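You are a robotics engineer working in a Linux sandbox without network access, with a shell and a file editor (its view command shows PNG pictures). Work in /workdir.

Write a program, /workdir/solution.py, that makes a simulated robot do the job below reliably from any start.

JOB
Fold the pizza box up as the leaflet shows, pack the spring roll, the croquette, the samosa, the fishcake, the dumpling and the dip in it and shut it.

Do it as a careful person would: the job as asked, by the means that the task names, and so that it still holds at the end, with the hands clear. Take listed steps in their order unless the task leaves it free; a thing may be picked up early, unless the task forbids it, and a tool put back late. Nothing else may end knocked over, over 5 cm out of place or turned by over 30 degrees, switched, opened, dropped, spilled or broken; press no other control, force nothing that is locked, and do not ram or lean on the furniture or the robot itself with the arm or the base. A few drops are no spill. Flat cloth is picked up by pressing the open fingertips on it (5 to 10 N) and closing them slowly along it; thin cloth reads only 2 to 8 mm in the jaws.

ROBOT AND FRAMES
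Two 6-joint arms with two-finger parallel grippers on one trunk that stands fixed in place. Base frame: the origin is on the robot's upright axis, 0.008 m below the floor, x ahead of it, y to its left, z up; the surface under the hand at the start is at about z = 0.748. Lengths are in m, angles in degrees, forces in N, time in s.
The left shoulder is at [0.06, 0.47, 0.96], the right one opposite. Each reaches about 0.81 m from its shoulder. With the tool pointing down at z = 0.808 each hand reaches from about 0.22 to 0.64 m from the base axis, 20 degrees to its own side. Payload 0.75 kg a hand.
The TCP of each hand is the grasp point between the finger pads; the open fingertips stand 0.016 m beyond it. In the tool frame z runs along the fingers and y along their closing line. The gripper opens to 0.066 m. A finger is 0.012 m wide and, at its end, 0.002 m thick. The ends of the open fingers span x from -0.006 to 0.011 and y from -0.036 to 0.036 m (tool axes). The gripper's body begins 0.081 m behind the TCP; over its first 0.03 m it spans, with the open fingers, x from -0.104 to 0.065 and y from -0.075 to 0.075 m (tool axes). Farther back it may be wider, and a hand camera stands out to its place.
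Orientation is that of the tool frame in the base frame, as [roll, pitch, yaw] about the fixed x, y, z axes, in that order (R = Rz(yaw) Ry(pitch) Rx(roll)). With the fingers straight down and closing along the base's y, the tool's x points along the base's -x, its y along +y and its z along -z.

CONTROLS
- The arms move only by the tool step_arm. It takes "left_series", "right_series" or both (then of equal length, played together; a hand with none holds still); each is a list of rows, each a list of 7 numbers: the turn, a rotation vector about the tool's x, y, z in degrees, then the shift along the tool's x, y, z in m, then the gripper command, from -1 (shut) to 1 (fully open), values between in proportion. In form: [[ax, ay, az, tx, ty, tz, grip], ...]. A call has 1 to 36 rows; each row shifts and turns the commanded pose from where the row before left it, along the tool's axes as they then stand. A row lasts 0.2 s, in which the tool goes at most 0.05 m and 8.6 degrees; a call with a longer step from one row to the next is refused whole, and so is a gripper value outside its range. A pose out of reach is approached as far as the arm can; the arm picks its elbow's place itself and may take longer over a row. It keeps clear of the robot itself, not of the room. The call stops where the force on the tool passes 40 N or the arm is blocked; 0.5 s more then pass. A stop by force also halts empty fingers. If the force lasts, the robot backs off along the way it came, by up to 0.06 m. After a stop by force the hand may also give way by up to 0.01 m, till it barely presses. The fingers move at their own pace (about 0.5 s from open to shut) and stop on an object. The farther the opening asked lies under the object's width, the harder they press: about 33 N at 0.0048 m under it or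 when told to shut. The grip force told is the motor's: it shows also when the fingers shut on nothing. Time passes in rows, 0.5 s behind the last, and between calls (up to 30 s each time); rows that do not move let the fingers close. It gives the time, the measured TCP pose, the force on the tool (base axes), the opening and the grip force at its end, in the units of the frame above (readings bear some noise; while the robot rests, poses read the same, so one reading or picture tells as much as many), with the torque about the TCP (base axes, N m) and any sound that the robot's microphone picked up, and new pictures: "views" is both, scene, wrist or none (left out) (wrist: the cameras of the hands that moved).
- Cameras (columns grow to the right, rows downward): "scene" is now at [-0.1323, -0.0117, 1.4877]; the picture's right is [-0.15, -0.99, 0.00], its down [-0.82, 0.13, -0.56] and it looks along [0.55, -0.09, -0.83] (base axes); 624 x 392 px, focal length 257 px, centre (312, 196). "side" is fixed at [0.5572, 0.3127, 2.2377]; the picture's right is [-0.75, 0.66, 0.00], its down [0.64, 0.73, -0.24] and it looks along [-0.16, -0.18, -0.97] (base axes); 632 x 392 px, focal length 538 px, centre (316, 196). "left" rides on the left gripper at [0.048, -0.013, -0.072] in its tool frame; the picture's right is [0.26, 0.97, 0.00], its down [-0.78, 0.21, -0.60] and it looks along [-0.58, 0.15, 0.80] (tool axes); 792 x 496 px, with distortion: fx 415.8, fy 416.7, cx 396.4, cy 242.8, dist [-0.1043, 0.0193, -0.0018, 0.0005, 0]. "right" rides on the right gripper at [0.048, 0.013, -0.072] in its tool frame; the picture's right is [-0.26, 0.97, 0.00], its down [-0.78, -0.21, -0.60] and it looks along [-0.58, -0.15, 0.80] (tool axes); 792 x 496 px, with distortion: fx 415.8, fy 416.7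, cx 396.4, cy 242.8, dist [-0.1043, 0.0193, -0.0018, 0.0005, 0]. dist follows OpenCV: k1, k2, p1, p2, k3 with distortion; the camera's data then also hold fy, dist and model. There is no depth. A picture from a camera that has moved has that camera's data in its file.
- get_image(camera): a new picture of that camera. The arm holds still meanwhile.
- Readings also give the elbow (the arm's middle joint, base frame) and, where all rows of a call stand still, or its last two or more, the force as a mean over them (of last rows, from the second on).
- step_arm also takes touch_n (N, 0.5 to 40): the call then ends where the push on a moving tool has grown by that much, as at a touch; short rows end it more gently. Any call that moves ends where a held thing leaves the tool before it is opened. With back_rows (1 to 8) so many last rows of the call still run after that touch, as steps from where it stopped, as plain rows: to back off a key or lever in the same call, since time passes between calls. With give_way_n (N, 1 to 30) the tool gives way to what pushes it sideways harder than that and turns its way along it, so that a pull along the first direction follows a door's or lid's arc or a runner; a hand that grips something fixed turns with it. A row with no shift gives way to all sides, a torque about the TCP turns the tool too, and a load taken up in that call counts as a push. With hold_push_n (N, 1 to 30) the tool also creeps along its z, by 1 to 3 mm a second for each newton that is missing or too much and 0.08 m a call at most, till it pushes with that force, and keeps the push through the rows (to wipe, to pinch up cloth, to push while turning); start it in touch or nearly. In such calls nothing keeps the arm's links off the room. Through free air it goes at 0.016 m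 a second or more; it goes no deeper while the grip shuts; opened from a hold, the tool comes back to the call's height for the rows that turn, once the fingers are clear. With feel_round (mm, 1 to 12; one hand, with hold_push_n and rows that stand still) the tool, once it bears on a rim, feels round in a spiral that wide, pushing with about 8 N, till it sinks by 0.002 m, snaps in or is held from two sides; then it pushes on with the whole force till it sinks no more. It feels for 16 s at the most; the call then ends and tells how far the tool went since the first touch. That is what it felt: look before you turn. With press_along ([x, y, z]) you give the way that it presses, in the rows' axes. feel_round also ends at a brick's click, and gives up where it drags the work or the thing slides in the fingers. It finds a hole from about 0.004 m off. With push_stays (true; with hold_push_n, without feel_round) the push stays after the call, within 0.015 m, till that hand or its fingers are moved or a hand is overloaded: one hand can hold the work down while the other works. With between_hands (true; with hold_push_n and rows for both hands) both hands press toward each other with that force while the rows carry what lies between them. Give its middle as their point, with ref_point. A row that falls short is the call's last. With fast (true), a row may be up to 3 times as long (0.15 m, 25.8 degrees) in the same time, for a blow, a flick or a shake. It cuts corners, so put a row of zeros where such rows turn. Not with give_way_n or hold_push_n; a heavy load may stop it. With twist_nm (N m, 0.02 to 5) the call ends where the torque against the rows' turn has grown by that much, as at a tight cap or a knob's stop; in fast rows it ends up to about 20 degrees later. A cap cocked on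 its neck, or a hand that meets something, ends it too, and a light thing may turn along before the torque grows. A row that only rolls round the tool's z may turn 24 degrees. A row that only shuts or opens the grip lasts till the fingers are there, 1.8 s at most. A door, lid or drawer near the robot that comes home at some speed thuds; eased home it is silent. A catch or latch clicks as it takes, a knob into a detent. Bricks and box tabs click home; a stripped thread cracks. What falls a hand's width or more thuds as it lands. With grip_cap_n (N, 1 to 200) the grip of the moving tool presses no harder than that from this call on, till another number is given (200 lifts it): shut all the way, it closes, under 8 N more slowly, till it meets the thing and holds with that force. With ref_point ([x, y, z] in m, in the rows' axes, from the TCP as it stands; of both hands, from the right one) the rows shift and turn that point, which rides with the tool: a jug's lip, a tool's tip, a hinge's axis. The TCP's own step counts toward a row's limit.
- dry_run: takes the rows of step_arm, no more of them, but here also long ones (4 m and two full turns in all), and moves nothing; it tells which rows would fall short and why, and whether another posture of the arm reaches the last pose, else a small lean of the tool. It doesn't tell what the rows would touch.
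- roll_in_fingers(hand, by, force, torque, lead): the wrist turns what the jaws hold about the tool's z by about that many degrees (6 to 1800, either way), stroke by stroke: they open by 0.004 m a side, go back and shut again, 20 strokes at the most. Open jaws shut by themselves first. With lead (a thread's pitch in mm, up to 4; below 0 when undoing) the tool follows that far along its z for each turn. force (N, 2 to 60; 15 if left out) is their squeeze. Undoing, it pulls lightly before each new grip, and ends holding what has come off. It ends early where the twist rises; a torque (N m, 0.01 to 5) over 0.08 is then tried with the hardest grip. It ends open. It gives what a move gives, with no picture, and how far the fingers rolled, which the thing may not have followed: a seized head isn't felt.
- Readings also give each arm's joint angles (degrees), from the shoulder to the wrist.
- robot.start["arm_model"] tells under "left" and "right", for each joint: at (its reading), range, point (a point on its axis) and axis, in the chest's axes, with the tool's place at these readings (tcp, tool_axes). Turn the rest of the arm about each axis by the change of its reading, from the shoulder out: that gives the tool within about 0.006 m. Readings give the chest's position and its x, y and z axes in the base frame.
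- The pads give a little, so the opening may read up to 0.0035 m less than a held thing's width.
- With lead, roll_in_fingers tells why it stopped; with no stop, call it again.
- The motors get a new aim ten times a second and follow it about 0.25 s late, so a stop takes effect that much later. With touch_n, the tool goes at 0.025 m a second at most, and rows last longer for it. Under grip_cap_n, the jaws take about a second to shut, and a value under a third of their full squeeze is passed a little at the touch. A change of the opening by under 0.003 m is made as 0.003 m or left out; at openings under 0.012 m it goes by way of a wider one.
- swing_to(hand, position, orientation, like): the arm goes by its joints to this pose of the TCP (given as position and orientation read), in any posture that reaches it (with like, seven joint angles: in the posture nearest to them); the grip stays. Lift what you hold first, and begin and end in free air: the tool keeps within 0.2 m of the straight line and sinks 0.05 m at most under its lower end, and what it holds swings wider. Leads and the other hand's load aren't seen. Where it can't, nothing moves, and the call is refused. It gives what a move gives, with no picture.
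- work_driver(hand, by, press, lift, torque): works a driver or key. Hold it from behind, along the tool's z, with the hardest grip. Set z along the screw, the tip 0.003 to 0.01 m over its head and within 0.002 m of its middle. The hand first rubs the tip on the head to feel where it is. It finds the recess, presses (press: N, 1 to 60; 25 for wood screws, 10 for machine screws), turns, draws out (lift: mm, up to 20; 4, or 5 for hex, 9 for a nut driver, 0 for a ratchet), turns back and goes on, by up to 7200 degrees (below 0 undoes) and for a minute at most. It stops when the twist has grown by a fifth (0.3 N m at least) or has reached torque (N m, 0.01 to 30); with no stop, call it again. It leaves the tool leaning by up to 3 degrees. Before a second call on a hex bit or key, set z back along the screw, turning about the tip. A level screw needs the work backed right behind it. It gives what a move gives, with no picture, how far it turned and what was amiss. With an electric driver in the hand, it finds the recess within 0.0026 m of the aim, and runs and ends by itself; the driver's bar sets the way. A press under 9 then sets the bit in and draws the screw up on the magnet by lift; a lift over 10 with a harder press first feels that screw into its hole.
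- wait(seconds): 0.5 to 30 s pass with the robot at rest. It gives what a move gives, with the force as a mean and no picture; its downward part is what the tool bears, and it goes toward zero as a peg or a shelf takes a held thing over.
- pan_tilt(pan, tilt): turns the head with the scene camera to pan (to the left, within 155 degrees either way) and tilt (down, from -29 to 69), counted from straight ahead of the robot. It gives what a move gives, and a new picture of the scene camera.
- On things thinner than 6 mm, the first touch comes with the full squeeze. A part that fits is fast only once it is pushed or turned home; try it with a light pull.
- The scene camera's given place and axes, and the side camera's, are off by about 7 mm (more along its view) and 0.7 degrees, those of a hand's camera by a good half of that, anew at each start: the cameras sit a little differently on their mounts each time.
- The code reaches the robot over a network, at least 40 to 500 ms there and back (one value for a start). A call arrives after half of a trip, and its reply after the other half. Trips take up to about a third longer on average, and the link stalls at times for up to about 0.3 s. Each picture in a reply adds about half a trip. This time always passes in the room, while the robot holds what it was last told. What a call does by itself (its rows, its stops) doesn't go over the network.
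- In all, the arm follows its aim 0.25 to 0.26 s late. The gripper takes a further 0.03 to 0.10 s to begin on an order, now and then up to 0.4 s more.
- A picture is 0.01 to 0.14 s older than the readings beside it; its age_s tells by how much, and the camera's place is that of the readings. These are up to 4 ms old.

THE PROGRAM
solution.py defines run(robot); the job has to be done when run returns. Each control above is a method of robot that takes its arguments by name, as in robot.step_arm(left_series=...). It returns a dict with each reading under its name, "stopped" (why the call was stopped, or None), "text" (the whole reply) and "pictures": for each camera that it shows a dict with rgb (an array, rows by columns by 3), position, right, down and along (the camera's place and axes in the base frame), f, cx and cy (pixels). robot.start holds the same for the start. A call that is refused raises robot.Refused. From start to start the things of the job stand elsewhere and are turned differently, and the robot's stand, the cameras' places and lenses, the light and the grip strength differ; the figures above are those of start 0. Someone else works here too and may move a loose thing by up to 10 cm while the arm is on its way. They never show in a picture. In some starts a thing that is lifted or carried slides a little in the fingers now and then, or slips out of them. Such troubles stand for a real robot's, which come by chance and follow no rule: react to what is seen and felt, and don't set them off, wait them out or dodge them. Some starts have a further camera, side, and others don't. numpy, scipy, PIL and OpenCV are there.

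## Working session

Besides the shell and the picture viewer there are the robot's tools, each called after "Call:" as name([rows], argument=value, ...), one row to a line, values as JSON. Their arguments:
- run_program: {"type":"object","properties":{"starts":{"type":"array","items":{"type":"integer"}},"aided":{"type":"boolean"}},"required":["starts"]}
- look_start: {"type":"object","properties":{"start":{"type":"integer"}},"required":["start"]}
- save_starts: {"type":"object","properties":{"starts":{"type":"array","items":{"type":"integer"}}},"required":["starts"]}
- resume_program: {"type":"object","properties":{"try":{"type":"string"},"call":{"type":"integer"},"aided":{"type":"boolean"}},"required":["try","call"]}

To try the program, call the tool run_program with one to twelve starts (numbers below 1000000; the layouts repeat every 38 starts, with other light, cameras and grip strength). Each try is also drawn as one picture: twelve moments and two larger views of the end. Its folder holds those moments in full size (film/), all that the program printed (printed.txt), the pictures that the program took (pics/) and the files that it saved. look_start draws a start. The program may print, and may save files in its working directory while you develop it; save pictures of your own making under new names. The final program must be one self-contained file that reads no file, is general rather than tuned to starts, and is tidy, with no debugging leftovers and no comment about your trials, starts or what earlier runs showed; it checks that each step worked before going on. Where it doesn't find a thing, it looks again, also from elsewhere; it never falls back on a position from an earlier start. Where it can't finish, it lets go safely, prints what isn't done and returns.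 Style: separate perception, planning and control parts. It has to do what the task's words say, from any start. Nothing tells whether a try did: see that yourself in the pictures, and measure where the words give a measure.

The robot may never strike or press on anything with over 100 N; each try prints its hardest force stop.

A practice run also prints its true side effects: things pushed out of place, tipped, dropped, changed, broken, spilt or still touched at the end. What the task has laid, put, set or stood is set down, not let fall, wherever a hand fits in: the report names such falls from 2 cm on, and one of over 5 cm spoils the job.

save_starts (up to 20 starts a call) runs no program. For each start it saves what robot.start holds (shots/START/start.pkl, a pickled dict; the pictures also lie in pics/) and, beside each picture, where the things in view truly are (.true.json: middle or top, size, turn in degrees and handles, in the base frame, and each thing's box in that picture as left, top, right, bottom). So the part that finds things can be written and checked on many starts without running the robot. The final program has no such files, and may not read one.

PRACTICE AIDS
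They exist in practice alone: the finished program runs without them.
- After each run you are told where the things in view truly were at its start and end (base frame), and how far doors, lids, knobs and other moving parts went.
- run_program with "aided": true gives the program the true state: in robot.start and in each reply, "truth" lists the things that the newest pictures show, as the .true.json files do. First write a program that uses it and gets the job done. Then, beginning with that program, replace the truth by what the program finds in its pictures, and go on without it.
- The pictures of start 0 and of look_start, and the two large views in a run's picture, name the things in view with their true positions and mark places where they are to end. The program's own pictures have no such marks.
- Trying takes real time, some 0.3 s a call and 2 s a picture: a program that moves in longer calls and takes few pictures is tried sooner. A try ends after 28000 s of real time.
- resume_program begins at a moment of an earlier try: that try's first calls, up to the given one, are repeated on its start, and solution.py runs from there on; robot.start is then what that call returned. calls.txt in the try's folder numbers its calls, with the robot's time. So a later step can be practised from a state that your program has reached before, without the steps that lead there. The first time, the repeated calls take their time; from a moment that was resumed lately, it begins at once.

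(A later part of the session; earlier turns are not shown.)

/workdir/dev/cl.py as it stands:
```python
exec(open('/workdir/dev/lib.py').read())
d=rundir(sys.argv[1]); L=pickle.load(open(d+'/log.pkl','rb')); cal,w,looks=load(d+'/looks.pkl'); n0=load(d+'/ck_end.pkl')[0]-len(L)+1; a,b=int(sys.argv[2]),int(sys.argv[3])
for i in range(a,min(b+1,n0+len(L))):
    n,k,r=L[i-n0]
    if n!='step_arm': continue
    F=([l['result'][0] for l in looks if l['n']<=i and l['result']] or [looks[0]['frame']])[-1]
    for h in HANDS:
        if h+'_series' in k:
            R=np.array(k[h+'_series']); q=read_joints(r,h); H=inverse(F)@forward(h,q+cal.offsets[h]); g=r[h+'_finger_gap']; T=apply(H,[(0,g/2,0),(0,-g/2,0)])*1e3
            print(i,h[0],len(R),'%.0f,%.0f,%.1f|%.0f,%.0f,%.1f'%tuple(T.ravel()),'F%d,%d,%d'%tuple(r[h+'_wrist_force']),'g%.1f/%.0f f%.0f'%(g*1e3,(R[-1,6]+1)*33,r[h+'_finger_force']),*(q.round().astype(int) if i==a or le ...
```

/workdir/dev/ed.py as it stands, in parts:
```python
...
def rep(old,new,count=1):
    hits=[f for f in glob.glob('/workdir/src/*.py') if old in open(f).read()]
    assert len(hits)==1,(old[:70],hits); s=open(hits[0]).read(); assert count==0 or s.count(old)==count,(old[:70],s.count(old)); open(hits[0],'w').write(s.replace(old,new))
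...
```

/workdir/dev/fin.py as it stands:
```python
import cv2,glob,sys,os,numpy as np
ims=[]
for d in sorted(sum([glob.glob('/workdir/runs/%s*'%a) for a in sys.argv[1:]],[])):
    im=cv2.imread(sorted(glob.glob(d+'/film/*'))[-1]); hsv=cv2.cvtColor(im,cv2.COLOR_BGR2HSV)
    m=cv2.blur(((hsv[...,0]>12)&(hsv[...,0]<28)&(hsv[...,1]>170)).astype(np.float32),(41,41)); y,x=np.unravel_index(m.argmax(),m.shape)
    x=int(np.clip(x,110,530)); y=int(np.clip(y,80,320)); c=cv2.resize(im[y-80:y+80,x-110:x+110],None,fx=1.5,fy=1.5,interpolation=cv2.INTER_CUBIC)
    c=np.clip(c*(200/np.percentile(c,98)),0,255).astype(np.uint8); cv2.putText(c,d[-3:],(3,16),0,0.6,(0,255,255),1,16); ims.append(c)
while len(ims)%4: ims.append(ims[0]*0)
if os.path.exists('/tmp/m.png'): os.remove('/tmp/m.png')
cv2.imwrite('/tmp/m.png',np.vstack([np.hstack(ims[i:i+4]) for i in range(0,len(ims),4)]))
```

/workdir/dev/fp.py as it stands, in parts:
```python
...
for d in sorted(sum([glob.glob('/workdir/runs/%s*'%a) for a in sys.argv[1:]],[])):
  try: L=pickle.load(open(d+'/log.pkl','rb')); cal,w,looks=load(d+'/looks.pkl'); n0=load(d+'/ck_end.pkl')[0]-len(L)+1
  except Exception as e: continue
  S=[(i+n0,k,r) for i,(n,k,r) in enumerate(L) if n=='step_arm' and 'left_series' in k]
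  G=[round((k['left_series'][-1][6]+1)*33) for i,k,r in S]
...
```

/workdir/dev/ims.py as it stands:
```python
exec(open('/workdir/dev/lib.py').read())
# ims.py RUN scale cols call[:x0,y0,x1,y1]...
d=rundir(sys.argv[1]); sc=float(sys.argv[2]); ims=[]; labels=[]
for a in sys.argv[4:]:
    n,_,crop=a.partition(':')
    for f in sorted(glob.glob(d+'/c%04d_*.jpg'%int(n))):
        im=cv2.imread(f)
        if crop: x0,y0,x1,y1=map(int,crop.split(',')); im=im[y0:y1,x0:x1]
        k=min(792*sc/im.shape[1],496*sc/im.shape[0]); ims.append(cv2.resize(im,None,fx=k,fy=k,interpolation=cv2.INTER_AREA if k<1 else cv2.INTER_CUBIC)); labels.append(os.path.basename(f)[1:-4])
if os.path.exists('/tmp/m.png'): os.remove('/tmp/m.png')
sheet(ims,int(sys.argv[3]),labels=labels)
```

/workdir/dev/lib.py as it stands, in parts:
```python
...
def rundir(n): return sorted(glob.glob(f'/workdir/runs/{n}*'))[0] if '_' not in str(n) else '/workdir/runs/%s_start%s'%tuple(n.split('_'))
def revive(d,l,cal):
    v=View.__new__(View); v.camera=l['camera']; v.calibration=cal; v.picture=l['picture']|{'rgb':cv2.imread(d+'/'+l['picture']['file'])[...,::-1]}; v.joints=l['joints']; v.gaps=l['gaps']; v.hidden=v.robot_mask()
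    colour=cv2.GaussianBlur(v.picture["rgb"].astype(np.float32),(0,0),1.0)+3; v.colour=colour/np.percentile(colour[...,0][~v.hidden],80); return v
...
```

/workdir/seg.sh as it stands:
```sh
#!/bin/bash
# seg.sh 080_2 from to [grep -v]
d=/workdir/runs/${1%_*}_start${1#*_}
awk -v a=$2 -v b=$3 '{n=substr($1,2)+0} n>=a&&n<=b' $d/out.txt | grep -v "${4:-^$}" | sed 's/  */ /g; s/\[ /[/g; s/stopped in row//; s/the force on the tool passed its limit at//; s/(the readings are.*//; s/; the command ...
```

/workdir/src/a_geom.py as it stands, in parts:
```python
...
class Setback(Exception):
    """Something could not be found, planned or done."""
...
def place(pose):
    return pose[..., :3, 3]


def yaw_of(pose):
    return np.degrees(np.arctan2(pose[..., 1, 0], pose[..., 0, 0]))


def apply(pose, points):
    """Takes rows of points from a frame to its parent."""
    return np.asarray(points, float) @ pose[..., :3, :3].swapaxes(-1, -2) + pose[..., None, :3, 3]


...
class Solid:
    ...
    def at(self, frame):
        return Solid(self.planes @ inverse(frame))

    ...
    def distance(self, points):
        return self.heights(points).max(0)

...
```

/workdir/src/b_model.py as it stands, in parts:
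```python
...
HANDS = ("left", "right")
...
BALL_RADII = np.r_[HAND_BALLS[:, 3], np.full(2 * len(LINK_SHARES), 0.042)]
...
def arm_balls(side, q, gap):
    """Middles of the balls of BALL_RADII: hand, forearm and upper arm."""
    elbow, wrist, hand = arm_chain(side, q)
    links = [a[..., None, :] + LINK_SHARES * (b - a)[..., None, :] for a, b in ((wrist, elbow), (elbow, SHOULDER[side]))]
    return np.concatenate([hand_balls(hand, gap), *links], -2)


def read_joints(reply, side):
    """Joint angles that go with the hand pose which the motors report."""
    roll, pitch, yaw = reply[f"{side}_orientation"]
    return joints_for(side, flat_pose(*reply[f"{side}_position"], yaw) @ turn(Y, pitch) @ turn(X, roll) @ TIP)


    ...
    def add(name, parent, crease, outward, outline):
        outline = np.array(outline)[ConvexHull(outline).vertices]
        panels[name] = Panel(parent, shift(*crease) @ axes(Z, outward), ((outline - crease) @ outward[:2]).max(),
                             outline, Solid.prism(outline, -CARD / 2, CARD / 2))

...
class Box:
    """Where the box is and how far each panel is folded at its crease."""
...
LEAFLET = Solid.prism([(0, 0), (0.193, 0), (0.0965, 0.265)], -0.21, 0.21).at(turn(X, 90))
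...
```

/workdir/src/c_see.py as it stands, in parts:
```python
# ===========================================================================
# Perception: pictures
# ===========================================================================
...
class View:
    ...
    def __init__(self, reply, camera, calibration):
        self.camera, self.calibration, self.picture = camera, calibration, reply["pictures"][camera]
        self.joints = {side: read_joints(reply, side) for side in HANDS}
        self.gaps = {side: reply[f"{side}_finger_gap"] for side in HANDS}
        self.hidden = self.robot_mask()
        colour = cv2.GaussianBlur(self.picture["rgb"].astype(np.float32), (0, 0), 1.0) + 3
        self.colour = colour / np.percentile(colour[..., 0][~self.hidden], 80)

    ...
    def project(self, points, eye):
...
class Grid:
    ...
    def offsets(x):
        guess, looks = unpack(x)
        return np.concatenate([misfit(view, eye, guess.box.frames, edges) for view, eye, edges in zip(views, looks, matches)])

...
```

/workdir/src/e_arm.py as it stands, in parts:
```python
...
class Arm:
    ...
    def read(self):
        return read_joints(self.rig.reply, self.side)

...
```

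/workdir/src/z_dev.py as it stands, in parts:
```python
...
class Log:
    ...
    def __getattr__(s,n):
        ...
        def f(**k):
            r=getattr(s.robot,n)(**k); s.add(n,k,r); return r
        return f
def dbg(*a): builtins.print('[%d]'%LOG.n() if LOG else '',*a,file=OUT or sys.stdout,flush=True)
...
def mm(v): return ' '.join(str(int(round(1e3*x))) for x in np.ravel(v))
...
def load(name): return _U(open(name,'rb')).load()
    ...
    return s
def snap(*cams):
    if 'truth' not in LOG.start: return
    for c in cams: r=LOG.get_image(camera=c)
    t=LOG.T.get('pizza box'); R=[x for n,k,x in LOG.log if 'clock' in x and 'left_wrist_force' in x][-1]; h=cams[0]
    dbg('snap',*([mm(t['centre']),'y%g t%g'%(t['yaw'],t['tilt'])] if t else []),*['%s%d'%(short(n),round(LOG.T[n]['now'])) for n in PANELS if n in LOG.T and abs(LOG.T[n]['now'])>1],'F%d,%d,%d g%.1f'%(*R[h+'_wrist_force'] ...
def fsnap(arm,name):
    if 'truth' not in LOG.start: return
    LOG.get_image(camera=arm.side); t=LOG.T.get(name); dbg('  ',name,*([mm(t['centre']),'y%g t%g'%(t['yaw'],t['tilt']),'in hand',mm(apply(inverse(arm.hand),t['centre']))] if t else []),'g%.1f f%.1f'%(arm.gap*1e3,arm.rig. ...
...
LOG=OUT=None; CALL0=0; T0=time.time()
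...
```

View /tmp/m.png

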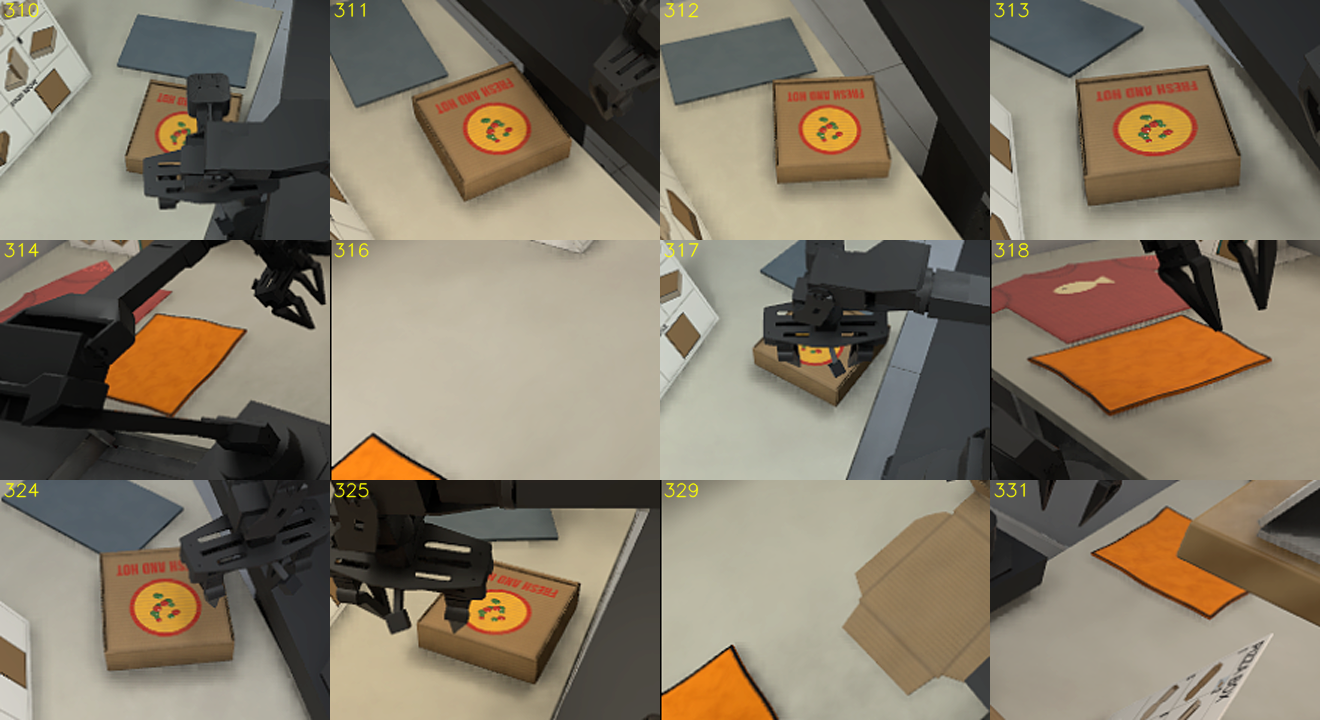

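```bash
cd /workdir && sed -i 's/(hsv\[...,0\]>12)&(hsv\[...,0\]<28)&(hsv\[...,1\]>170)/(hsv[...,0]>18)\&(hsv[...,0]<28)\&(hsv[...,1]>160)\&(hsv[...,1]<215)/' dev/fin.py && python3 dev/fin.py 095_start314 095_start316 095_start318 095_start331; ls runs/095_start314 | grep -v "^c[0-9k]"; cat runs/095_start314/printed.txt | head
```

```text
calls.txt
film
film.png
flooks.pkl
log.pkl
looks.pkl
out.txt
pics
printed.txt
solution.py
survey.pkl
Trying to fold the sides up: the left arm was stopped in row 3 (left hand): the force on the tool passed its limit at 40 N (the readings are from after the stop); the commanded pose is now the measured one
Trying to fold the sides up: the left arm was stopped in row 2 (left hand): the force on the tool passed its limit at 40 N (the readings are from after the stop); the commanded pose is now the measured one
```

View /tmp/m.png

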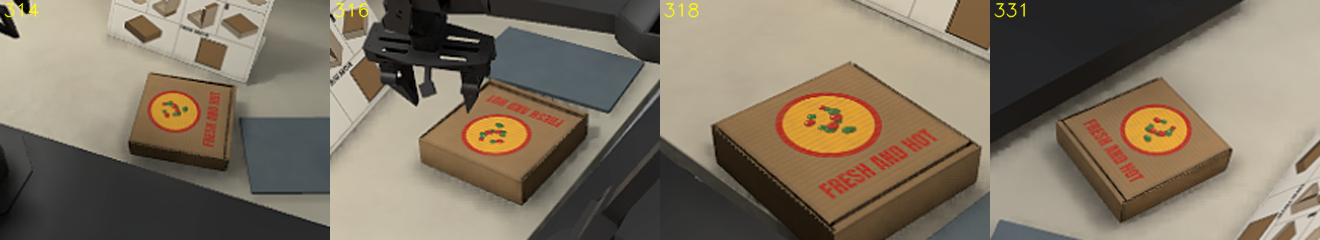

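```bash
cd /workdir && cat > dev/lmove.py <<'E'
exec(open('/workdir/dev/lib.py').read())
for d in sorted(sum([glob.glob('/workdir/runs/%s*'%a) for a in sys.argv[1:]],[])):
    cal,w,looks=load(d+'/looks.pkl'); v=revive(d,[x for x in looks[0]['views'] if x['camera']=='scene'][0],cal)
    fs=sorted(glob.glob(d+'/c*_scene.jpg'))[1:]; g0=cv2.imread(d+'/'+v.picture['file'],0)
    c=v.project(apply(w.leaflet,[(0.02,-.19,.05),(0.02,.19,.05),(0.085,.19,.24),(0.085,-.19,.24)]),v.eye); m=np.zeros_like(g0); cv2.fillPoly(m,[np.int32(c)],255)
    p0=cv2.goodFeaturesToTrack(g0,60,0.05,5,mask=m); last=np.zeros(2); s=''
    if p0 is None: print(d[-3:],'none'); continue
    for f in fs:
        p1,st,err=cv2.calcOpticalFlowPyrLK(g0,cv2.imread(f,0),p0,None,winSize=(15,15),maxLevel=2); ok=(st[:,0]>0)&(err[:,0]<12)
        if ok.sum()<12: continue
        dd=np.median((p1-p0)[ok,0],0)
        if np.linalg.norm(dd-last)>0.8: s+=' %s:%.1f,%.1f'%(f[-14:-10],*dd); last=dd
    print(d[-3:],s)
E
python3 dev/lmove.py 095 090
```

```text
t28 
t29 
t32 
t33  0401:1.3,-0.5 0414:2.8,-1.2 0501:1.7,-0.6 0511:2.7,-0.9
t35 
t36 
t76  0364:-1.2,0.7 0383:-5.9,3.0 0414:-11.4,5.2 0427:-14.3,6.3
t77  0304:-1.2,0.8 0409:-2.2,1.4
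t78 
t79 
t80 
t81 
310  0169:-0.8,-0.3
311 
312 
313  0354:-1.3,-0.3 0374:-7.1,-1.2 0392:-8.3,-1.2 0442:-9.3,-1.1 0451:-8.3,-1.1 0465:-9.3,-1.1 0485:-8.3,-1.1
314  0363:1.4,-0.7 0420:3.9,-2.3 0438:4.7,-2.9 0511:4.7,-2.1 0527:4.7,-3.1 0549:5.7,-3.5 0567:4.7,-3.1 0694:3.6,-1.9 0700:4.7,-3.2 0798:4.2,-2.2 0864:4.7,-2.9 0988:5.4,-2.2 1010:4.7,-3.3
316 
317  0172:-1.1,-0.2 0195:-3.4,-0.8 0578:-2.2,-0.4 0588:-4.0,-1.0
318 
324  0349:-2.2,0.2 0368:-4.0,0.4 0409:-5.4,0.4
325 
329  0402:0.3,-1.1 0432:0.7,-2.2 0471:0.7,-3.5 0583:-0.1,-4.0 0615:0.6,-3.6 0704:-0.0,-4.1 0710:0.7,-3.5 0814:-0.2,-4.0 0820:0.7,-3.5 0870:-0.2,-4.0 0895:0.7,-3.5 0946:-0.2,-4.0 0952:0.7,-3.5 1004:-0.2,-4.0 1009:1.3,-3.8 1083:-0.2,-4.0 1089:0.7,-3.5 1143:-0.3,-4.0 1148:0.7,-3.5
331 
```

```bash
cd /workdir && cat src/h_lid.py src/i_food.py src/j_shut.py src/y_run.py
```

```text
# ===========================================================================
# Control: the lid
# ===========================================================================

def near_present(box, names, within):
    return {name: (max(box.angles[name] - within, 0), box.angles[name] + within) for name in names}


def rounded_angles(box, names):
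    return [5 * round(box.angles[name] / 5) for name in names]


def leave_lid(bench, way):
    """The hand behind the back wall goes out from under the lid, which sinks after it."""
    arm, pose = bench.arms[way.side], partial(way.pose, bench.box)
    arm.stay(2, push=0)
    arm.move(pose(0.2, 0.036, -48), pose(0.3, 0.045, -52), metres=0.012, gap=0)
    arm.move(pose(0.38, 0.1, -45))
    bench.expect({"back wall": 40, "lid": 20})
    bench.stand_back(arm)


def raise_back_wall(bench):
    """The lid's crease is the softer one, so the fingers have to push on the back wall itself."""
    for _ in bends(bench, "back wall", 17):
        angles = rounded_angles(bench.box, LID)
        way, _ = bench.get_ready(back_wall_task(*angles))
        arm, pose = bench.arms[way.side], partial(way.pose, bench.box)
        path, push = pose(*np.transpose(behind_lid(*angles))), pose(*np.transpose(BACK_WALL_PUSH))
        bench.doubt = dict.fromkeys(BACK, (0, 70))
        if sum(angles[:2]) < 10:
            bench.slip_under(arm, pose([0.415, 0.388], 0.005, -42), -HALF_LENGTH, 9)
        arm.move(*path[1:-1], gap=0, squeeze=10)
        snap('left','scene') #DBG
        bench.slip_under(arm, [path[-1], *push[:2]], -HALF_LENGTH, 12)
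        snap('left','scene') #DBG
        arm.move(*push[2:], metres=0.006)
        arm.stay(push=-5 * bench.box.frame[:3, 1], finger=0)
        bench.rig.wait(25)
        snap('left','scene') #DBG
        leave_lid(bench, way)


def fold_wings(bench):
    for name in WINGS:
        for _ in bends(bench, name, 86):
            raise_back_wall(bench)
            way, _ = bench.get_ready(wing_task(name, *rounded_angles(bench.box, (*BACK, name))))
            bench.doubt = near_present(bench.box, BACK, 16) | {name: (0, 130)}
            twist(bench, way, name, bench.box, 30)


def fold_flap(bench):
    for _ in bends(bench, "lid flap", 62):
        raise_back_wall(bench)
        way, _ = bench.get_ready(flap_task(*rounded_angles(bench.box, LID)))
        arm, box = bench.arms[way.side], bench.box

        def lead(*states):
            wall, lid, flap = np.vstack([np.linspace(*pair, 10) for pair in zip(states, states[1:])]).T
            arm.move(*way.pose(lid_at(box, wall, lid), flap))

        bench.doubt = dict.fromkeys(BACK, (0, 60)) | {"lid flap": (0, 120)}
        arm.move(*way.pose(box, box.angles["lid flap"], back=[0.04, 0]), gap=way.gap)
        arm.settle()
        arm.grip_card()
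        lead([box.angles[name] for name in LID], *FLAP_FOLD[:2])
        bench.rig.wait(30)
        snap('left','scene') #DBG
        lead(*FLAP_FOLD[1:])
        arm.let_go(way.gap)
        arm.back_off(0.06)
        bench.expect(dict(zip(LID, (30, 10, 75))))
        bench.look(arm)


# ===========================================================================
# Control: packing
# ===========================================================================

FOOD_SQUEEZE = 4  # N; soft food keeps a dent from 7 N on


def bring_box_near(bench):
    raise_back_wall(bench)
    bench.release_hold()
    tasks = [closing_task(*rounded_angles(bench.box, LID)), *[reach_task(food.slot) for food in reversed(FOODS.values())]]
    bench.move_box(tasks)


def sight_food(bench, arm, name):
    """Finds a food precisely from close above; tells whether it lies where it was thought to, else forgets its place."""
    world = bench.world
    expected, period = world.foods.pop(name), FOODS[name].period
    found = find_foods(bench.rig.views([arm.side]), [name], place(expected), 0, expected[2, 3], world.solids()).get(name)
    if found is None or np.linalg.norm(place(found) - place(expected)) > 0.02:
        return False
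    turned = (yaw_of(found) - yaw_of(expected) + period / 2) % period - period / 2
    world.foods[name] = flat_pose(*place(found), yaw_of(expected) + turned)
    return abs(turned) < 12


def seek_food(bench, name):
    """Looks over the board, the box and the table round them, from more and more places, till the food is found."""
    world, arm = bench.world, bench.arms["right"]
    bench.rest(bench.arms["left"])
    ends = apply(world.board, [(0, -0.08, 0), (0, 0.08, 0)])
    middle = (place(world.board) + place(bench.box.frame)) / 2
    search = partial(find_foods, middle=middle, reach=0.33, height=world.table_height + BOARD_HEIGHT / 2)
    stances, views = [arm.joints], bench.rig.views(HANDS)
    for targets in [middle], ends, [place(bench.box.frame), middle], [*ends, place(bench.box.frame)]:
        for target in targets:
            for q in most_varied(bench.planner.viewpoints(arm.side, [target], 0.3, (-35, -15, 5)), stances, 1):
                stances.append(q)
                bench.travel(arm, forward(arm.side, q), FULL_GAP)
                views += bench.rig.views([arm.side])
        found = search(views, [name], solids=world.solids())
        if found:
            break
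    found = found or search(views, FOODS, solids=bench.box.solids)
    world.foods |= {food: world.on_surface(frame) for food, frame in found.items()}
    if name not in found:
        raise Setback(f"the {name} was not found")


def pick(arm, name, pose):
    """Takes a food softly; tells whether it sits well in the jaws."""
    arm.move(pose @ shift(z=-0.04), gap=width_of(name) + 0.018)
    arm.settle()
    arm.move(pose, metres=0.008)
    dbg('pick lag',mm(place(arm.hand)-place(pose))) #DBG
    if not arm.is_held_up(0.007):
        arm.settle(0.002)
        arm.stay(4, gap=0, squeeze=FOOD_SQUEEZE)
        arm.shut(FOOD_SQUEEZE)
        fsnap(arm,name) #DBG
        if -0.005 < arm.gap - FOODS[name].gap < 0.008:
            return True
    arm.let_go(width_of(name) + 0.018)
    arm.back_off(0.07)
    return False


def set_down(arm, pose):
    arm.move(shift(z=0.012) @ pose, metres=0.012)
    arm.settle(0.003)
    arm.move(shift(z=0.001) @ pose, metres=0.004)
    dbg('place lag',mm(place(arm.hand)-place(arm.aim)),'g%.1f'%(arm.gap*1e3)) #DBG
    arm.carrying = False
    arm.stay(4, gap=arm.gap + 0.012)
    arm.back_off(0.055, metres=0.012)
    arm.move(pose @ FOOD_HOVER, gap=FULL_GAP)


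def carry(world, arm, name, stage):
    """Takes the held food to the stage's goal; if it slips out or the arm is held up, its place is left unknown."""
    start = world.foods.pop(name)
    path = carry_path(world, start, stage.goal) @ stage.grip
    arm.carrying = True
    try:
        arm.move(path[0], metres=0.012)
        arm.take_bearings()
        arm.move(*path[1:], path[-1], shift(z=0.024) @ stage.goal @ stage.grip, degrees=6)
        set_down(arm, stage.goal @ stage.grip)
        world.foods[name] = stage.goal
    except Setback:
        arm.carrying = False
        arm.move(*[shift(z=path[0, 2, 3] - arm.aim[2, 3]) @ arm.aim] * 5)
        if abs(arm.gap - FOODS[name].gap) < 0.008:
            arm.move(path[0])
            set_down(arm, start @ stage.grip)


def pack(bench, name):
    world = bench.world

    def is_packed():
        return name in world.foods and FoodPlanner(bench.planner, name).is_home()

    for _ in attempts(is_packed, f"the {name} did not get into the box", 8):
        if name not in world.foods:
            seek_food(bench, name)
            continue
        stage = FoodPlanner(bench.planner, name).next_stage()
        dbg('stage',name,stage.side,'tilt',round(np.degrees(np.arccos(-stage.grip[2,2]))),'merit %.2f'%stage.merit,mm(place(world.foods[name])),'->',mm(place(stage.goal))) #DBG
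        arm = bench.arms[stage.side]
        bench.rest(bench.arms[OTHER[stage.side]])
        bench.travel(arm, world.foods[name] @ stage.grip @ FOOD_HOVER, FULL_GAP)
        if sight_food(bench, arm, name) and pick(arm, name, world.foods[name] @ stage.grip):
            carry(world, arm, name, stage)
            if name in world.foods:
                sight_food(bench, arm, name)
            bench.look(arm)


# ===========================================================================
# Control: shutting the box
# ===========================================================================

def push_lid_over(bench, push, stop):
    """While the box is stopped from the front, one finger stands the back wall up and the other one tips the lid.

    Tells whether the wings went in; if not, the lid is let back.
    """
    pusher, stopper = bench.arms[push.side], bench.arms[stop.side]
    pose, backward = partial(push.pose, bench.box), bench.box.frame[:3, 1]
    stops = stop.pose(bench.box, *np.transpose(BOX_STOP))
    bench.travel(stopper, stops[0], 0)
    stopper.move(stops[1])
    stopper.settle()
    stopper.move(stops[2], metres=0.005)
    bench.doubt = dict.fromkeys(BACK, (0, 70))
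    pusher.move(*pose(*np.transpose(behind_lid(*rounded_angles(bench.box, LID))))[1:-1], gap=0, squeeze=FULL_SQUEEZE)
    pusher.settle()
    snap('left','scene') #DBG
    pusher.move(pose(0.185, 0.006, -48), *pose(*np.transpose(BACK_WALL_PUSH))[:-1], metres=0.008)
    stopper.stay(2, push=3 * backward, finger=0)
    snap('left','scene') #DBG
    for share in np.linspace(0, 1, 5)[1:]:
        key = np.add(np.multiply(BACK_WALL_PUSH[-2], 1 - share), np.multiply(LID_PUSH[0], share))
        pusher.move(*[pose(*key, -share * FULL_GAP / 2)] * 2, gap=share * FULL_GAP)
        snap('left','scene') #DBG
    path = pose(*np.transpose(LID_PUSH), -FULL_GAP / 2)
    pusher.move(path[1], metres=0.003, push=-4 * backward, finger=pusher.finger_toward(-Z))
    snap('left','scene') #DBG
    pusher.move(path[2], degrees=2)
    snap('left','scene') #DBG
    pusher.move(path[3], degrees=1, push=0)
    dbg('pusher lag',mm(pusher.lag)) #DBG
    stopper.stay(2, push=0)
    stopper.move(stops[1], stops[0] @ shift(z=-0.02))
    if pusher.lag < 0.012:
        stopper.move(stop.pose(bench.box, *tuck_key(*FLAP_TUCK[0])) @ shift(z=-0.03), gap=FULL_GAP)
        bench.expect({"back wall": 90, "lid": 64})
        bench.doubt = {"lid": (25, 80)}
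        bench.look(stopper, roam=False)
        if bench.box.angles["lid"] > 50:
            return True
    pusher.move(path[1], path[0], degrees=4)
    bench.doubt = dict.fromkeys(BACK, (0, 70)) | dict.fromkeys((*WINGS, "lid flap"), (40, 110))
    leave_lid(bench, push)
    return False


def tuck_flap(bench, way):
    """One finger brings the lid down while the other pushes the flap in, the farther the more often it meets the wall."""
    arm = bench.arms[way.side]

    def lead(keys, **options):
        for lid, lean, gap in keys:
            arm.move(*[way.pose(bench.box, *tuck_key(lid, lean, gap, **options))] * 3,
                     gap=gap, squeeze=FULL_SQUEEZE, metres=0.005, degrees=3)
            snap('right','scene') #DBG

    lead(FLAP_TUCK[:1])
    arm.settle()
    lead(FLAP_TUCK[1:2])
    for reach in 0.164, 0.157, 0.15:
        lead(FLAP_TUCK[2:4], reach=reach)
        if not arm.is_held_up(0.005):
            lead(FLAP_TUCK[4:])
            return
    raise Setback("the flap does not go in behind the front wall")


def press_lid_home(bench, way):
    arm = bench.arms[way.side]
    arm.move(way.pose(bench.box, *tuck_key(*LID_HOME)), metres=0.005, degrees=3, gap=LID_HOME[2])
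    arm.press(-6 * Z, arm.finger_toward(Z))
    bench.rig.wait(30)
    snap('right','scene') #DBG
    arm.stay(2, push=0)
    arm.back_off(0.09, metres=0.008)


def lid_opening(box):
    return 180 - sum(box.angles[name] for name in BACK)


def shut_box(bench):
    for attempt in attempts(lambda: lid_opening(bench.box) < 3.3, "the lid does not stay shut"):
        ranges = {"back wall": (40, 92), "lid": (20, 96)}
        if lid_opening(bench.box) < 12:  # the flap is still inside
            stop, = bench.get_ready(lid_press_task())
            bench.doubt = ranges
            press_lid_home(bench, stop)
        else:
            bench.doubt = {"lid flap": (30, 100)} if attempt else {}
            push, stop = bench.get_ready(closing_task(*rounded_angles(bench.box, LID)))
            if not push_lid_over(bench, push, stop):
                fold_wings(bench)
                bring_box_near(bench)
                continue
            bench.doubt = ranges
            tuck_flap(bench, stop)
            press_lid_home(bench, stop)
            bench.arms[push.side].back_off(0.08, metres=0.01)
        bench.expect(dict.fromkeys(LID + WINGS, 90))
        bench.stand_back(bench.arms[stop.side])


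# ===========================================================================
# Control: the whole job
# ===========================================================================

STEPS = [("find the things", Bench.survey), ("fold the sides up", fold_sides), ("fold the ears in", fold_ears),
         ("roll the front wall over", fold_front), ("raise the back wall", raise_back_wall),
         ("fold the wings in", fold_wings), ("fold the lid flap in", fold_flap),
         ("bring the box to the board", bring_box_near),
         *[(f"pack the {name}", partial(pack, name=name)) for name in FOODS], ("shut the box", shut_box)]


def see_through(bench, text, step):
    """Does a step; after a setback the hands let go, look again and try anew. Tells whether the step got done."""
    for looker in None, *HANDS, *HANDS, "left":
        try:
            if step is Bench.survey:
                bench.rest_arms()
            elif looker:
                bench.stand_back(bench.arms[looker])
            step(bench)
            return True
        except (Setback, ValueError) as setback:
            print(f"Trying to {text}: {setback}")
            exc(setback) #DBG
            bench.let_go()
    return False


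def run(robot):
    bench = Bench(robot)
    steps = list(STEPS)
    while steps and see_through(bench, *steps[0]):
        steps.pop(0)
    with suppress(Setback):
        bench.rest_arms()
    print("Not done: " + "; ".join(text for text, _ in steps) if steps else "The box is folded, packed and shut.")
```

```bash
cd /workdir && grep -n "LEAFLET" src/b_model.py src/c_see.py | cut -c1-200; cat > dev/lclr.py <<'E'
exec(open('/workdir/dev/lib.py').read())
for a in sys.argv[1:]:
    run,lo,hi=a.split(':'); d=rundir(run); L=pickle.load(open(d+'/log.pkl','rb')); cal,w,looks=load(d+'/looks.pkl'); S=LEAFLET.at(w.leaflet)
    print('==',run,'leaflet est',mm(place(w.leaflet)),round(yaw_of(w.leaflet))); last=None
    for i in range(len(L)):
        n,k,r=L[i]
        for t in r.get('truth',[]) if r.get('pictures') else []:
            if t['name']=='pizza box leaflet' and (last is None or np.linalg.norm(np.subtract(t['centre'],last))>0.002): last=t['centre']; print('  ',i,'truth',mm(last),t['yaw'],t['tilt'])
        if n=='step_arm' and int(lo)<=i<=int(hi):
            for h in HANDS:
                if h+'_series' in k:
                    q=read_joints(r,h)+cal.offsets[h]; B=arm_balls(h,q,r[h+'_finger_gap']); c=S.distance(B)-BALL_RADII; j=c.argmin()
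                    if c[j]<0.025: print(i,h[0],len(k[h+'_series']),'clr',mm(c[j]),'ball',j,mm(B[j]),'g%d'%(r[h+'_finger_gap']*1e3),end=' | ')
    print()
E
python3 dev/lclr.py 090_76:330:430 095_313:330:395 | cut -c1-900
```

```text
src/b_model.py:193:LEAFLET = Solid.prism([(0, 0), (0.193, 0), (0.0965, 0.265)], -0.21, 0.21).at(turn(X, 90))
src/b_model.py:194:LEAFLET_FACE = turn(Y, 20) @ axes(-X, -Y)
src/b_model.py:195:LEAFLET_PICTURES = [rectangle(0.0358, 0.0358) + (0.0998, 0.0493),
src/c_see.py:210:    for outline in LEAFLET_PICTURES:
src/c_see.py:211:        middle = apply(LEAFLET_FACE, at_height(outline, 0)).mean(0)
src/c_see.py:226:    colours = TABLE_GRID.colours(views, world.table_height, [LEAFLET.at(world.leaflet)])
src/c_see.py:305:    shapes += [("leaflet", outline, 0.012, 0.0) for outline in LEAFLET_PICTURES]
src/c_see.py:315:    return np.concatenate([world.box.frames, [world.board @ shift(z=BOARD_HEIGHT / 2), world.leaflet @ LEAFLET_FACE]])
src/c_see.py:339:    shown = depth_behind([*world.box.solids, *ROBOT_BODY, LEAFLET.at(world.leaflet)], origin, spots) > -0.003
== 090_76 leaflet est 543 184 746 2
   12 truth 632 184 877 -88.0 0
   498 truth 660 181 877 -86.0 0

== 095_313 leaflet est 541 141 733 0
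```

```bash
cd /workdir && W=150 ./seg.sh 090_76 335 430 "snap\|g6[0-9]\.\|g5[0-9]\."; W=150 ./seg.sh 095_313 325 395 "snap\|g6[0-9]\.\|g5[0-9]\."; sed -i 's/c\[j\]<0.025/c[j]<float(os.environ.get("C",0.025))/' dev/lclr.py;  C=0.08 python3 dev/lclr.py 090_76:350:430 | cut -c1-900; python3 dev/ims.py 090_76 0.6 3 364:60,60,380,260 383:60,60,380,260 427:60,60,380,260 362 381 425
```

```text
[338] look 19 box 406 320 y12.2 err 6 1 1 0.2 t0
[338] ready l[ns,0.1,9,-1]
[343] blocked settle 4 4
[364] look 20 box 410 324 y11.9 err 6 3 1 -0.1 t0 ns=26/28
[369] look 21 box 409 325 y11.9 err 5 4 1 -0.1 t0
[369] ready l[ns,0.04,0,1]
[377] STOPPED  6 (left hand):  40 N 
[377] EXC [('fold_sides', 2129), ('pry_up', 2111), ('pry_once', 2091), ('lean_to', 2070), ('move', 1738), ('follow', 1703)] Setback('the left arm was 
[388] look 22 box 420 327 y11.0 err 2 6 1 -0.0 t0 ns=28/29
[393] look 23 box 423 325 y11.0 err 5 4 1 -0.0 t0
[393] ready l[ns,0,0,1]
[414] look 24 box 426 323 y9.0 err 5 5 1 0.0 t0 ns=55/55
[419] look 25 box 426 323 y9.0 err 5 5 1 0.0 t0
[419] ready l[ns,0,0,1]
[333] look 19 box 436 397 y-31.1 ns=31
[333] ready l[ns,-0.07,0,1]
[354] look 20 box 443 391 y-32.1 ns=46
[354] ready l[ns,-0.07,0,1]
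[374] look 21 box 457 386 y-30.9 ns=60
[379] look 22 box 456 384 y-30.6
[379] ready l[ns,0.05,0,-1]
[392] look 23 box 455 382 y-30.4 ns=85
[392] CK 1 t=766 real=876
[392] MOVE l[ns,0,0,1] to 375 212 0
== 090_76 leaflet est 543 184 746 2
   12 truth 632 184 877 -88.0 0
424 l 10 clr 40 ball 29 509 337 902 g2 |    498 truth 660 181 877 -86.0 0
```

View /tmp/m.png

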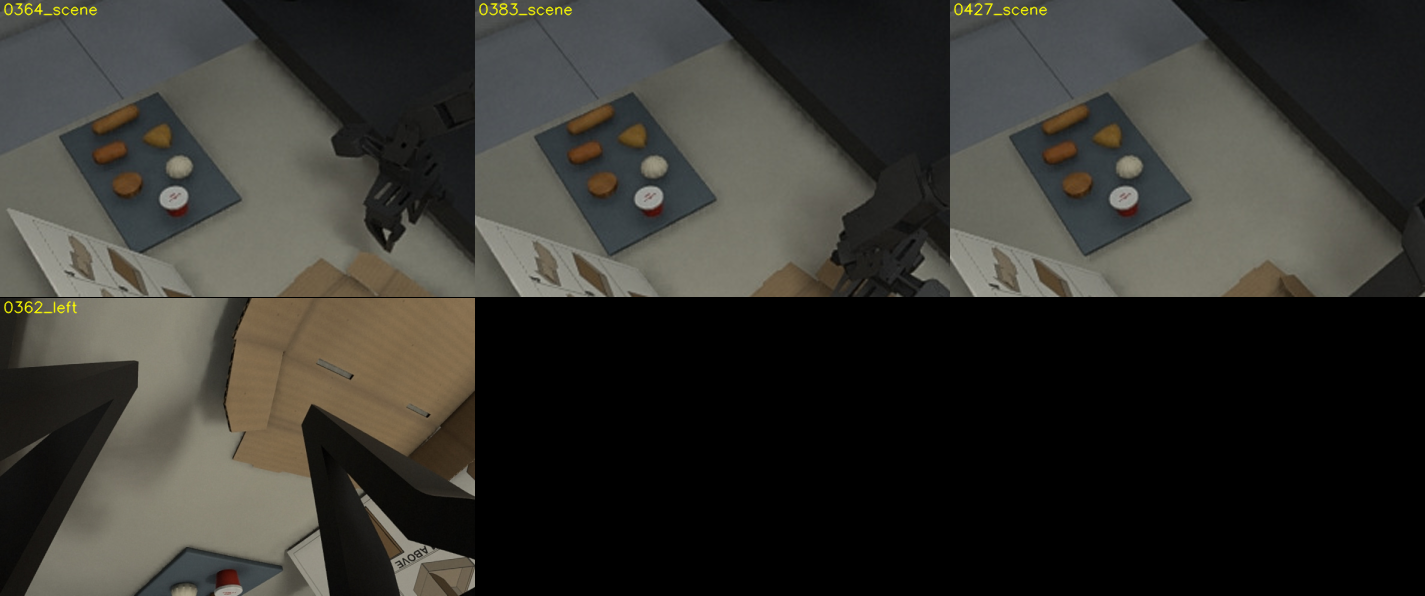

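```bash
cd /workdir; for a in 095_311:424 095_314:324 095_314:380 095_318:154 095_324:128 095_329:153 095_329:396 095_331:389 090_76:377; do r=${a%:*}; n=${a#*:}; echo "== $a $(awk -v b=$n '{k=substr($1,2)+0} k<=b&&/ready/{l=$0} k<=b&&/look.*=/{m=$NF} END{print l,m}' runs/${r%_*}_start${r#*_}/out.txt)"; python3 dev/cl.py $r $((n-3)) $n | cut -c1-118; done
```

```text
== 095_311:424 [415] ready l[ns,0,0,-1] ns=25
421 l 3 -89,1,2.4|-145,1,1.3 F-3,1,22 g56.1/50 f10 -41 23 128 3 28 45 
422 l 6 -89,1,2.7|-136,1,8.3 F-4,2,18 g46.5/46 f2 
423 l 6 -91,1,2.9|-128,1,12.6 F-4,1,16 g38.0/36 f5 
424 l 6 -96,1,3.3|-123,1,11.7 F1,0,3 g29.0/29 f2 stopped in row 3 (left hand): the force 
== 095_314:324 [312] ready l[ns,-0.1,-9,1] ns=7
321 l 6 -149,110,8.1|-92,102,2.4 F-7,0,20 g58.2/49 f12 19 22 127 7 36 -43 
322 l 6 -147,110,16.0|-92,101,2.6 F-6,0,20 g57.3/48 f12 
323 l 6 -142,109,21.2|-96,102,3.2 F-4,0,13 g49.5/47 f6 
324 l 6 -140,110,21.8|-99,104,3.7 F3,1,1 g45.3/40 f13 stopped in row 3 (left hand): the force 
== 095_314:380 [363] ready l[ns,-0.07,0,1] ns=26
377 l 6 -127,71,28.7|-98,71,6.3 F-6,0,17 g36.6/30 f13 3 37 105 18 74 -72 
379 l 3 -125,71,29.7|-98,72,8.5 F-2,0,9 g34.5/30 f10 
380 l 3 -136,72,40.1|-89,72,4.0 F-2,0,1 g59.1/66 f0 stopped in row 2 (left hand): the force 
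== 095_318:154 [146] ready l[ns,0.07,0,1] ns=16
151 l 3 -149,-70,1.2|-90,-69,2.3 F-1,-1,20 g59.3/50 f12 -47 25 121 -3 32 -149 
152 l 6 -146,-70,8.8|-91,-70,2.4 F-6,1,22 g55.4/49 f12 
153 l 6 -143,-70,15.2|-95,-70,2.7 F-8,1,22 g49.5/45 f10 
154 l 6 -141,-72,21.0|-99,-72,4.7 F1,-1,5 g45.6/40 f8 stopped in row 6 (left hand): the force 
== 095_324:128 [115] ready l[fs,-0.1,-9,1] ffe=16
125 l 6 141,-108,13.5|96,-101,2.8 F4,-2,14 g46.9/48 f0 -45 33 104 11 29 54 
126 l 6 132,-107,16.1|97,-101,2.9 F4,-2,14 g37.1/37 f0 
127 l 6 125,-105,16.9|100,-101,3.4 F-3,4,14 g28.0/27 f0 
128 l 6 121,-106,19.1|102,-102,4.2 F-2,0,6 g24.5/25 f0 stopped in row 6 (left hand): the force 
== 095_329:153 [142] ready l[fs,-0.1,-9,1] ffe=34
150 l 3 152,-111,0.5|90,-101,2.8 F7,-4,16 g63.1/50 f12 -44 45 81 0 55 64 
151 l 6 151,-110,8.6|90,-101,2.7 F8,-4,15 g62.2/53 f13 
152 l 6 146,-109,16.0|93,-101,3.3 F5,-2,16 g55.3/52 f6 
153 l 6 146,-109,16.8|92,-100,3.7 F-1,1,0 g56.4/45 f0 stopped in row 2 (left hand): the force 
== 095_329:396 [384] ready l[ns,-0.07,0,1] ns=29
393 l 3 -151,68,2.2|-85,68,3.6 F0,1,12 g66.0/66 f0 -1 20 134 0 25 -55 
394 l 3 -146,68,2.7|-89,67,3.6 F-6,3,19 g57.6/50 f10 
395 l 6 -143,68,10.4|-91,67,3.7 F-8,2,18 g51.7/48 f9 
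396 l 6 -144,68,11.3|-90,68,4.1 F-1,-1,1 g54.6/42 f0 stopped in row 2 (left hand): the force 
== 095_331:389 [379] ready l[ns,0.07,0,-1] ns=28
386 l 3 -85,-69,1.4|-145,-68,0.2 F-5,1,23 g60.2/50 f12 -54 28 112 2 37 16 
387 l 6 -87,-69,1.2|-142,-69,7.7 F-5,0,23 g55.1/50 f11 
388 l 6 -90,-69,1.5|-136,-69,13.4 F-5,1,22 g47.9/45 f5 
389 l 6 -93,-70,3.1|-135,-70,16.3 F1,-1,-1 g43.9/38 f0 stopped in row 4 (left hand): the force 
== 090_76:377 [369] ready l[ns,0.04,0,1] ns=26/28
374 l 3 -151,-40,-0.8|-86,-40,0.3 F-4,0,23 g65.4/66 f0 -40 20 129 -2 31 -143 
375 l 3 -146,-40,-0.6|-87,-40,0.3 F-5,1,21 g59.1/50 f13 
376 l 6 -143,-40,7.0|-87,-40,0.4 F-6,2,22 g56.7/49 f12 
377 l 6 -142,-41,15.3|-91,-41,1.7 F1,0,0 g52.8/47 f0 stopped in row 6 (left hand): the force 
```

```bash
cd /workdir && cat dev/ed.py && python3 - <<'E'
exec(open('dev/ed.py').read())
rep('''            r=getattr(s.robot,n)(**k); s.add(n,k,r); return r''','''            if TAPE and s.n()<TAPE['upto']:
                n0,k0,r=TAPE['log'][s.n()+1-TAPE['n0']]; assert n0==n,(s.n(),n0,n)
                for h in k:
                    if 'series' in h and (np.shape(k[h])!=np.shape(k0.get(h)) or abs(np.subtract(k[h],k0[h])).max()>1e-4): dbg('TAPE differs')
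                r=dict(r,pictures={c:dict(p,rgb=cv2.imread(TAPE['dir']+'/c%04d_%s.jpg'%(s.n()+1,c))[...,::-1]) for c,p in r.get('pictures',{}).items()})
            else: r=getattr(s.robot,n)(**k)
            s.add(n,k,r); return r''')
rep('''def snap(*cams):
    if 'truth' not in LOG.start: return''','''TAPE={}
def taped(): return TAPE and LOG.n()<TAPE['upto'] and 'truth' not in TAPE['log'][0][2]
def tape(d,upto):
    d='/workdir/runs/'+d; L=pickle.load(open(d+'/log.pkl','rb')); TAPE.update(dir=d,log=L,upto=upto,n0=load(d+'/ck_end.pkl')[0]-len(L)+1)
    looks={l['n']:l['result'] for l in load(d+'/looks.pkl')[2]}; f=track_box
    def g(*a,**k):
        if LOG.n()>upto: return f(*a,**k)
        if looks[LOG.n()] is None: raise Setback('taped')
        return Box(*looks[LOG.n()])
    globals()['track_box']=g
def snap(*cams):
    if 'truth' not in LOG.start or taped(): return''')
rep('''def fsnap(arm,name):
    if 'truth' not in LOG.start: return''','''def fsnap(arm,name):
    if 'truth' not in LOG.start or taped(): return''')
E
sed -n 140,256p src/b_model.py
```

```text
import sys,glob
def rep(old,new,count=1):
    hits=[f for f in glob.glob('/workdir/src/*.py') if old in open(f).read()]
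    assert len(hits)==1,(old[:70],hits); s=open(hits[0]).read(); assert count==0 or s.count(old)==count,(old[:70],s.count(old)); open(hits[0],'w').write(s.replace(old,new))
def span(a,b,new):
    hits=[f for f in glob.glob('/workdir/src/*.py') if a in open(f).read()]
    assert len(hits)==1,(a,hits); s=open(hits[0]).read(); assert s.count(a)==1,a; i=s.index(a); j=s.index(b,i+len(a)) if b else len(s); open(hits[0],'w').write(s[:i]+new+s[j:])
    found = set(names)
    for name, panel in PANELS.items():
        if panel.parent in found:
            found.add(name)
    return found


class Box:
    """Where the box is and how far each panel is folded at its crease."""

    def __init__(self, frame, angles=None):
        self.frame = frame
        self.angles = dict.fromkeys(PANELS, 0.0) | (angles or {})

    def folded(self, angles):
        return Box(self.frame, self.angles | angles)

    def placed(self, frame):
        return Box(frame, self.angles)

    def crease(self, name, angle):
        """Frame in the middle of a crease: x runs out along the panel when folded by the angle, z is its inner face."""
        panel = PANELS[name]
        return self.panel_frame(panel.parent) @ panel.crease @ turn(-Y, angle)

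    def panel_frame(self, name):
        """Takes a panel's points from the flat blank to the base frame."""
        if name == "floor":
            return self.frame
        return self.crease(name, self.angles[name]) @ inverse(PANELS[name].crease)

    @cached_property
    def frames(self):
        return np.stack(np.broadcast_arrays(*[self.panel_frame(name) for name in PANELS]), -3)

    @property
    def centre_of_mass(self):
        middles = [apply(frame, at_height(outline, 0)).mean(0) for frame, outline in zip(self.frames, BLANK_OUTLINES)]
        return np.average(middles, axis=0, weights=[ConvexHull(outline).volume for outline in BLANK_OUTLINES])

    @cached_property
    def solids(self):
        return [panel.solid.at(frame) for panel, frame in zip(PANELS.values(), self.frames)]


# ===========================================================================
# Model: the other things (frames on the surface that they stand on)
# ===========================================================================

BOARD_OUTLINE, BOARD_HEIGHT = rectangle(0.095, 0.155), 0.01
BOARD = Solid.prism(BOARD_OUTLINE, -0.05, BOARD_HEIGHT)

# The leaflet is a tent. Its frame lies in the middle of the printed face's foot, with x into the tent.
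LEAFLET = Solid.prism([(0, 0), (0.193, 0), (0.0965, 0.265)], -0.21, 0.21).at(turn(X, 90))
LEAFLET_FACE = turn(Y, 20) @ axes(-X, -Y)
LEAFLET_PICTURES = [rectangle(0.0358, 0.0358) + (0.0998, 0.0493),
                    np.array([(-0.0903, 0.0135), (-0.0447, 0.0505), (-0.0443, 0.0675), (-0.108, 0.0935),
                              (-0.154, 0.058), (-0.1545, 0.0405)]),
                    np.array([(0.153, 0.1265), (0.1875, 0.1515), (0.138, 0.1705), (0.1015, 0.1455)])]


# A food's outline and height, the share of its height where it is widest, its colour (red over blue and over green,
# as logarithms, against the table's), the turn after which it looks the same, the turn from one good grip to the next,
# the jaws' gap in such a grip, and its place in the box.
Food = namedtuple("Food", "outline height widest tint period grip_step gap slot")


def rounded_bar(length, width):
    ends = circle(width / 2) @ turn(Z, 15)[:2, :2] * (0.6, 1.035)
    return ends + np.sign(ends) * (length / 2 - 0.29 * width, 0)


def rounded_triangle(radius):
    return circle(radius, 9)[:, ::-1] * np.tile([[1], [0.67], [0.67]], (3, 1))


FOODS = {
    "spring roll": Food(rounded_bar(0.085, 0.027), 0.024, 0.5, (0.8, 0.31), 180, 180, 0.023, (-0.052, 0.035)),
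    "croquette": Food(rounded_bar(0.056, 0.029), 0.026, 0.5, (1.0, 0.43), 180, 180, 0.028, (0.052, 0.02)),
    "samosa": Food(rounded_triangle(0.0305), 0.02, 0.5, (0.8, 0.24), 120, 60, 0.048, (0.004, 0.056)),
    "fishcake": Food(circle(0.0245), 0.018, 0.5, (0.8, 0.34), 1, 30, 0.046, (0.0, -0.004)),
    "dumpling": Food(circle(0.0225), 0.026, 0.45, (0.04, 0.0), 1, 30, 0.036, (0.038, -0.046)),
    "dip": Food(circle(0.0225), 0.031, 1.0, (-0.12, 0.0), 1, 30, 0.038, (-0.038, -0.046)),
}
FOOD_SOLIDS = {name: Solid.prism(food.outline, -0.02, food.height) for name, food in FOODS.items()}


class World:
    """What is known of the things on the table."""

    def __init__(self, box, board, leaflet):
        self.box, self.board, self.leaflet = box, board, leaflet
        self.foods = {}  # frames by name
        self.table_map = None

    @property
    def table_height(self):
        return self.board[2, 3]

    def solids(self):
        return self.box.solids + [FOOD_SOLIDS[name].at(frame) for name, frame in self.foods.items()]

    def in_box(self, frame):
        return all(abs(place(inverse(self.box.frame) @ frame)[:2]) < HALF_WIDTH)

    def on_surface(self, frame):
        """The frame brought to the height of what lies under it."""
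        on_board = all(abs(place(inverse(self.board) @ frame)[:2]) < BOARD_OUTLINE.max(0))
        return shift(z=self.table_height + (BOARD_HEIGHT if on_board else CARD * self.in_box(frame)) - frame[2, 3]) @ frame

    def update_box(self, box):
        """What lies in the box has moved with it."""
        motion = box.frame @ inverse(self.box.frame)
        self.foods |= {name: motion @ frame for name, frame in self.foods.items() if self.in_box(frame)}
        self.box = box
```

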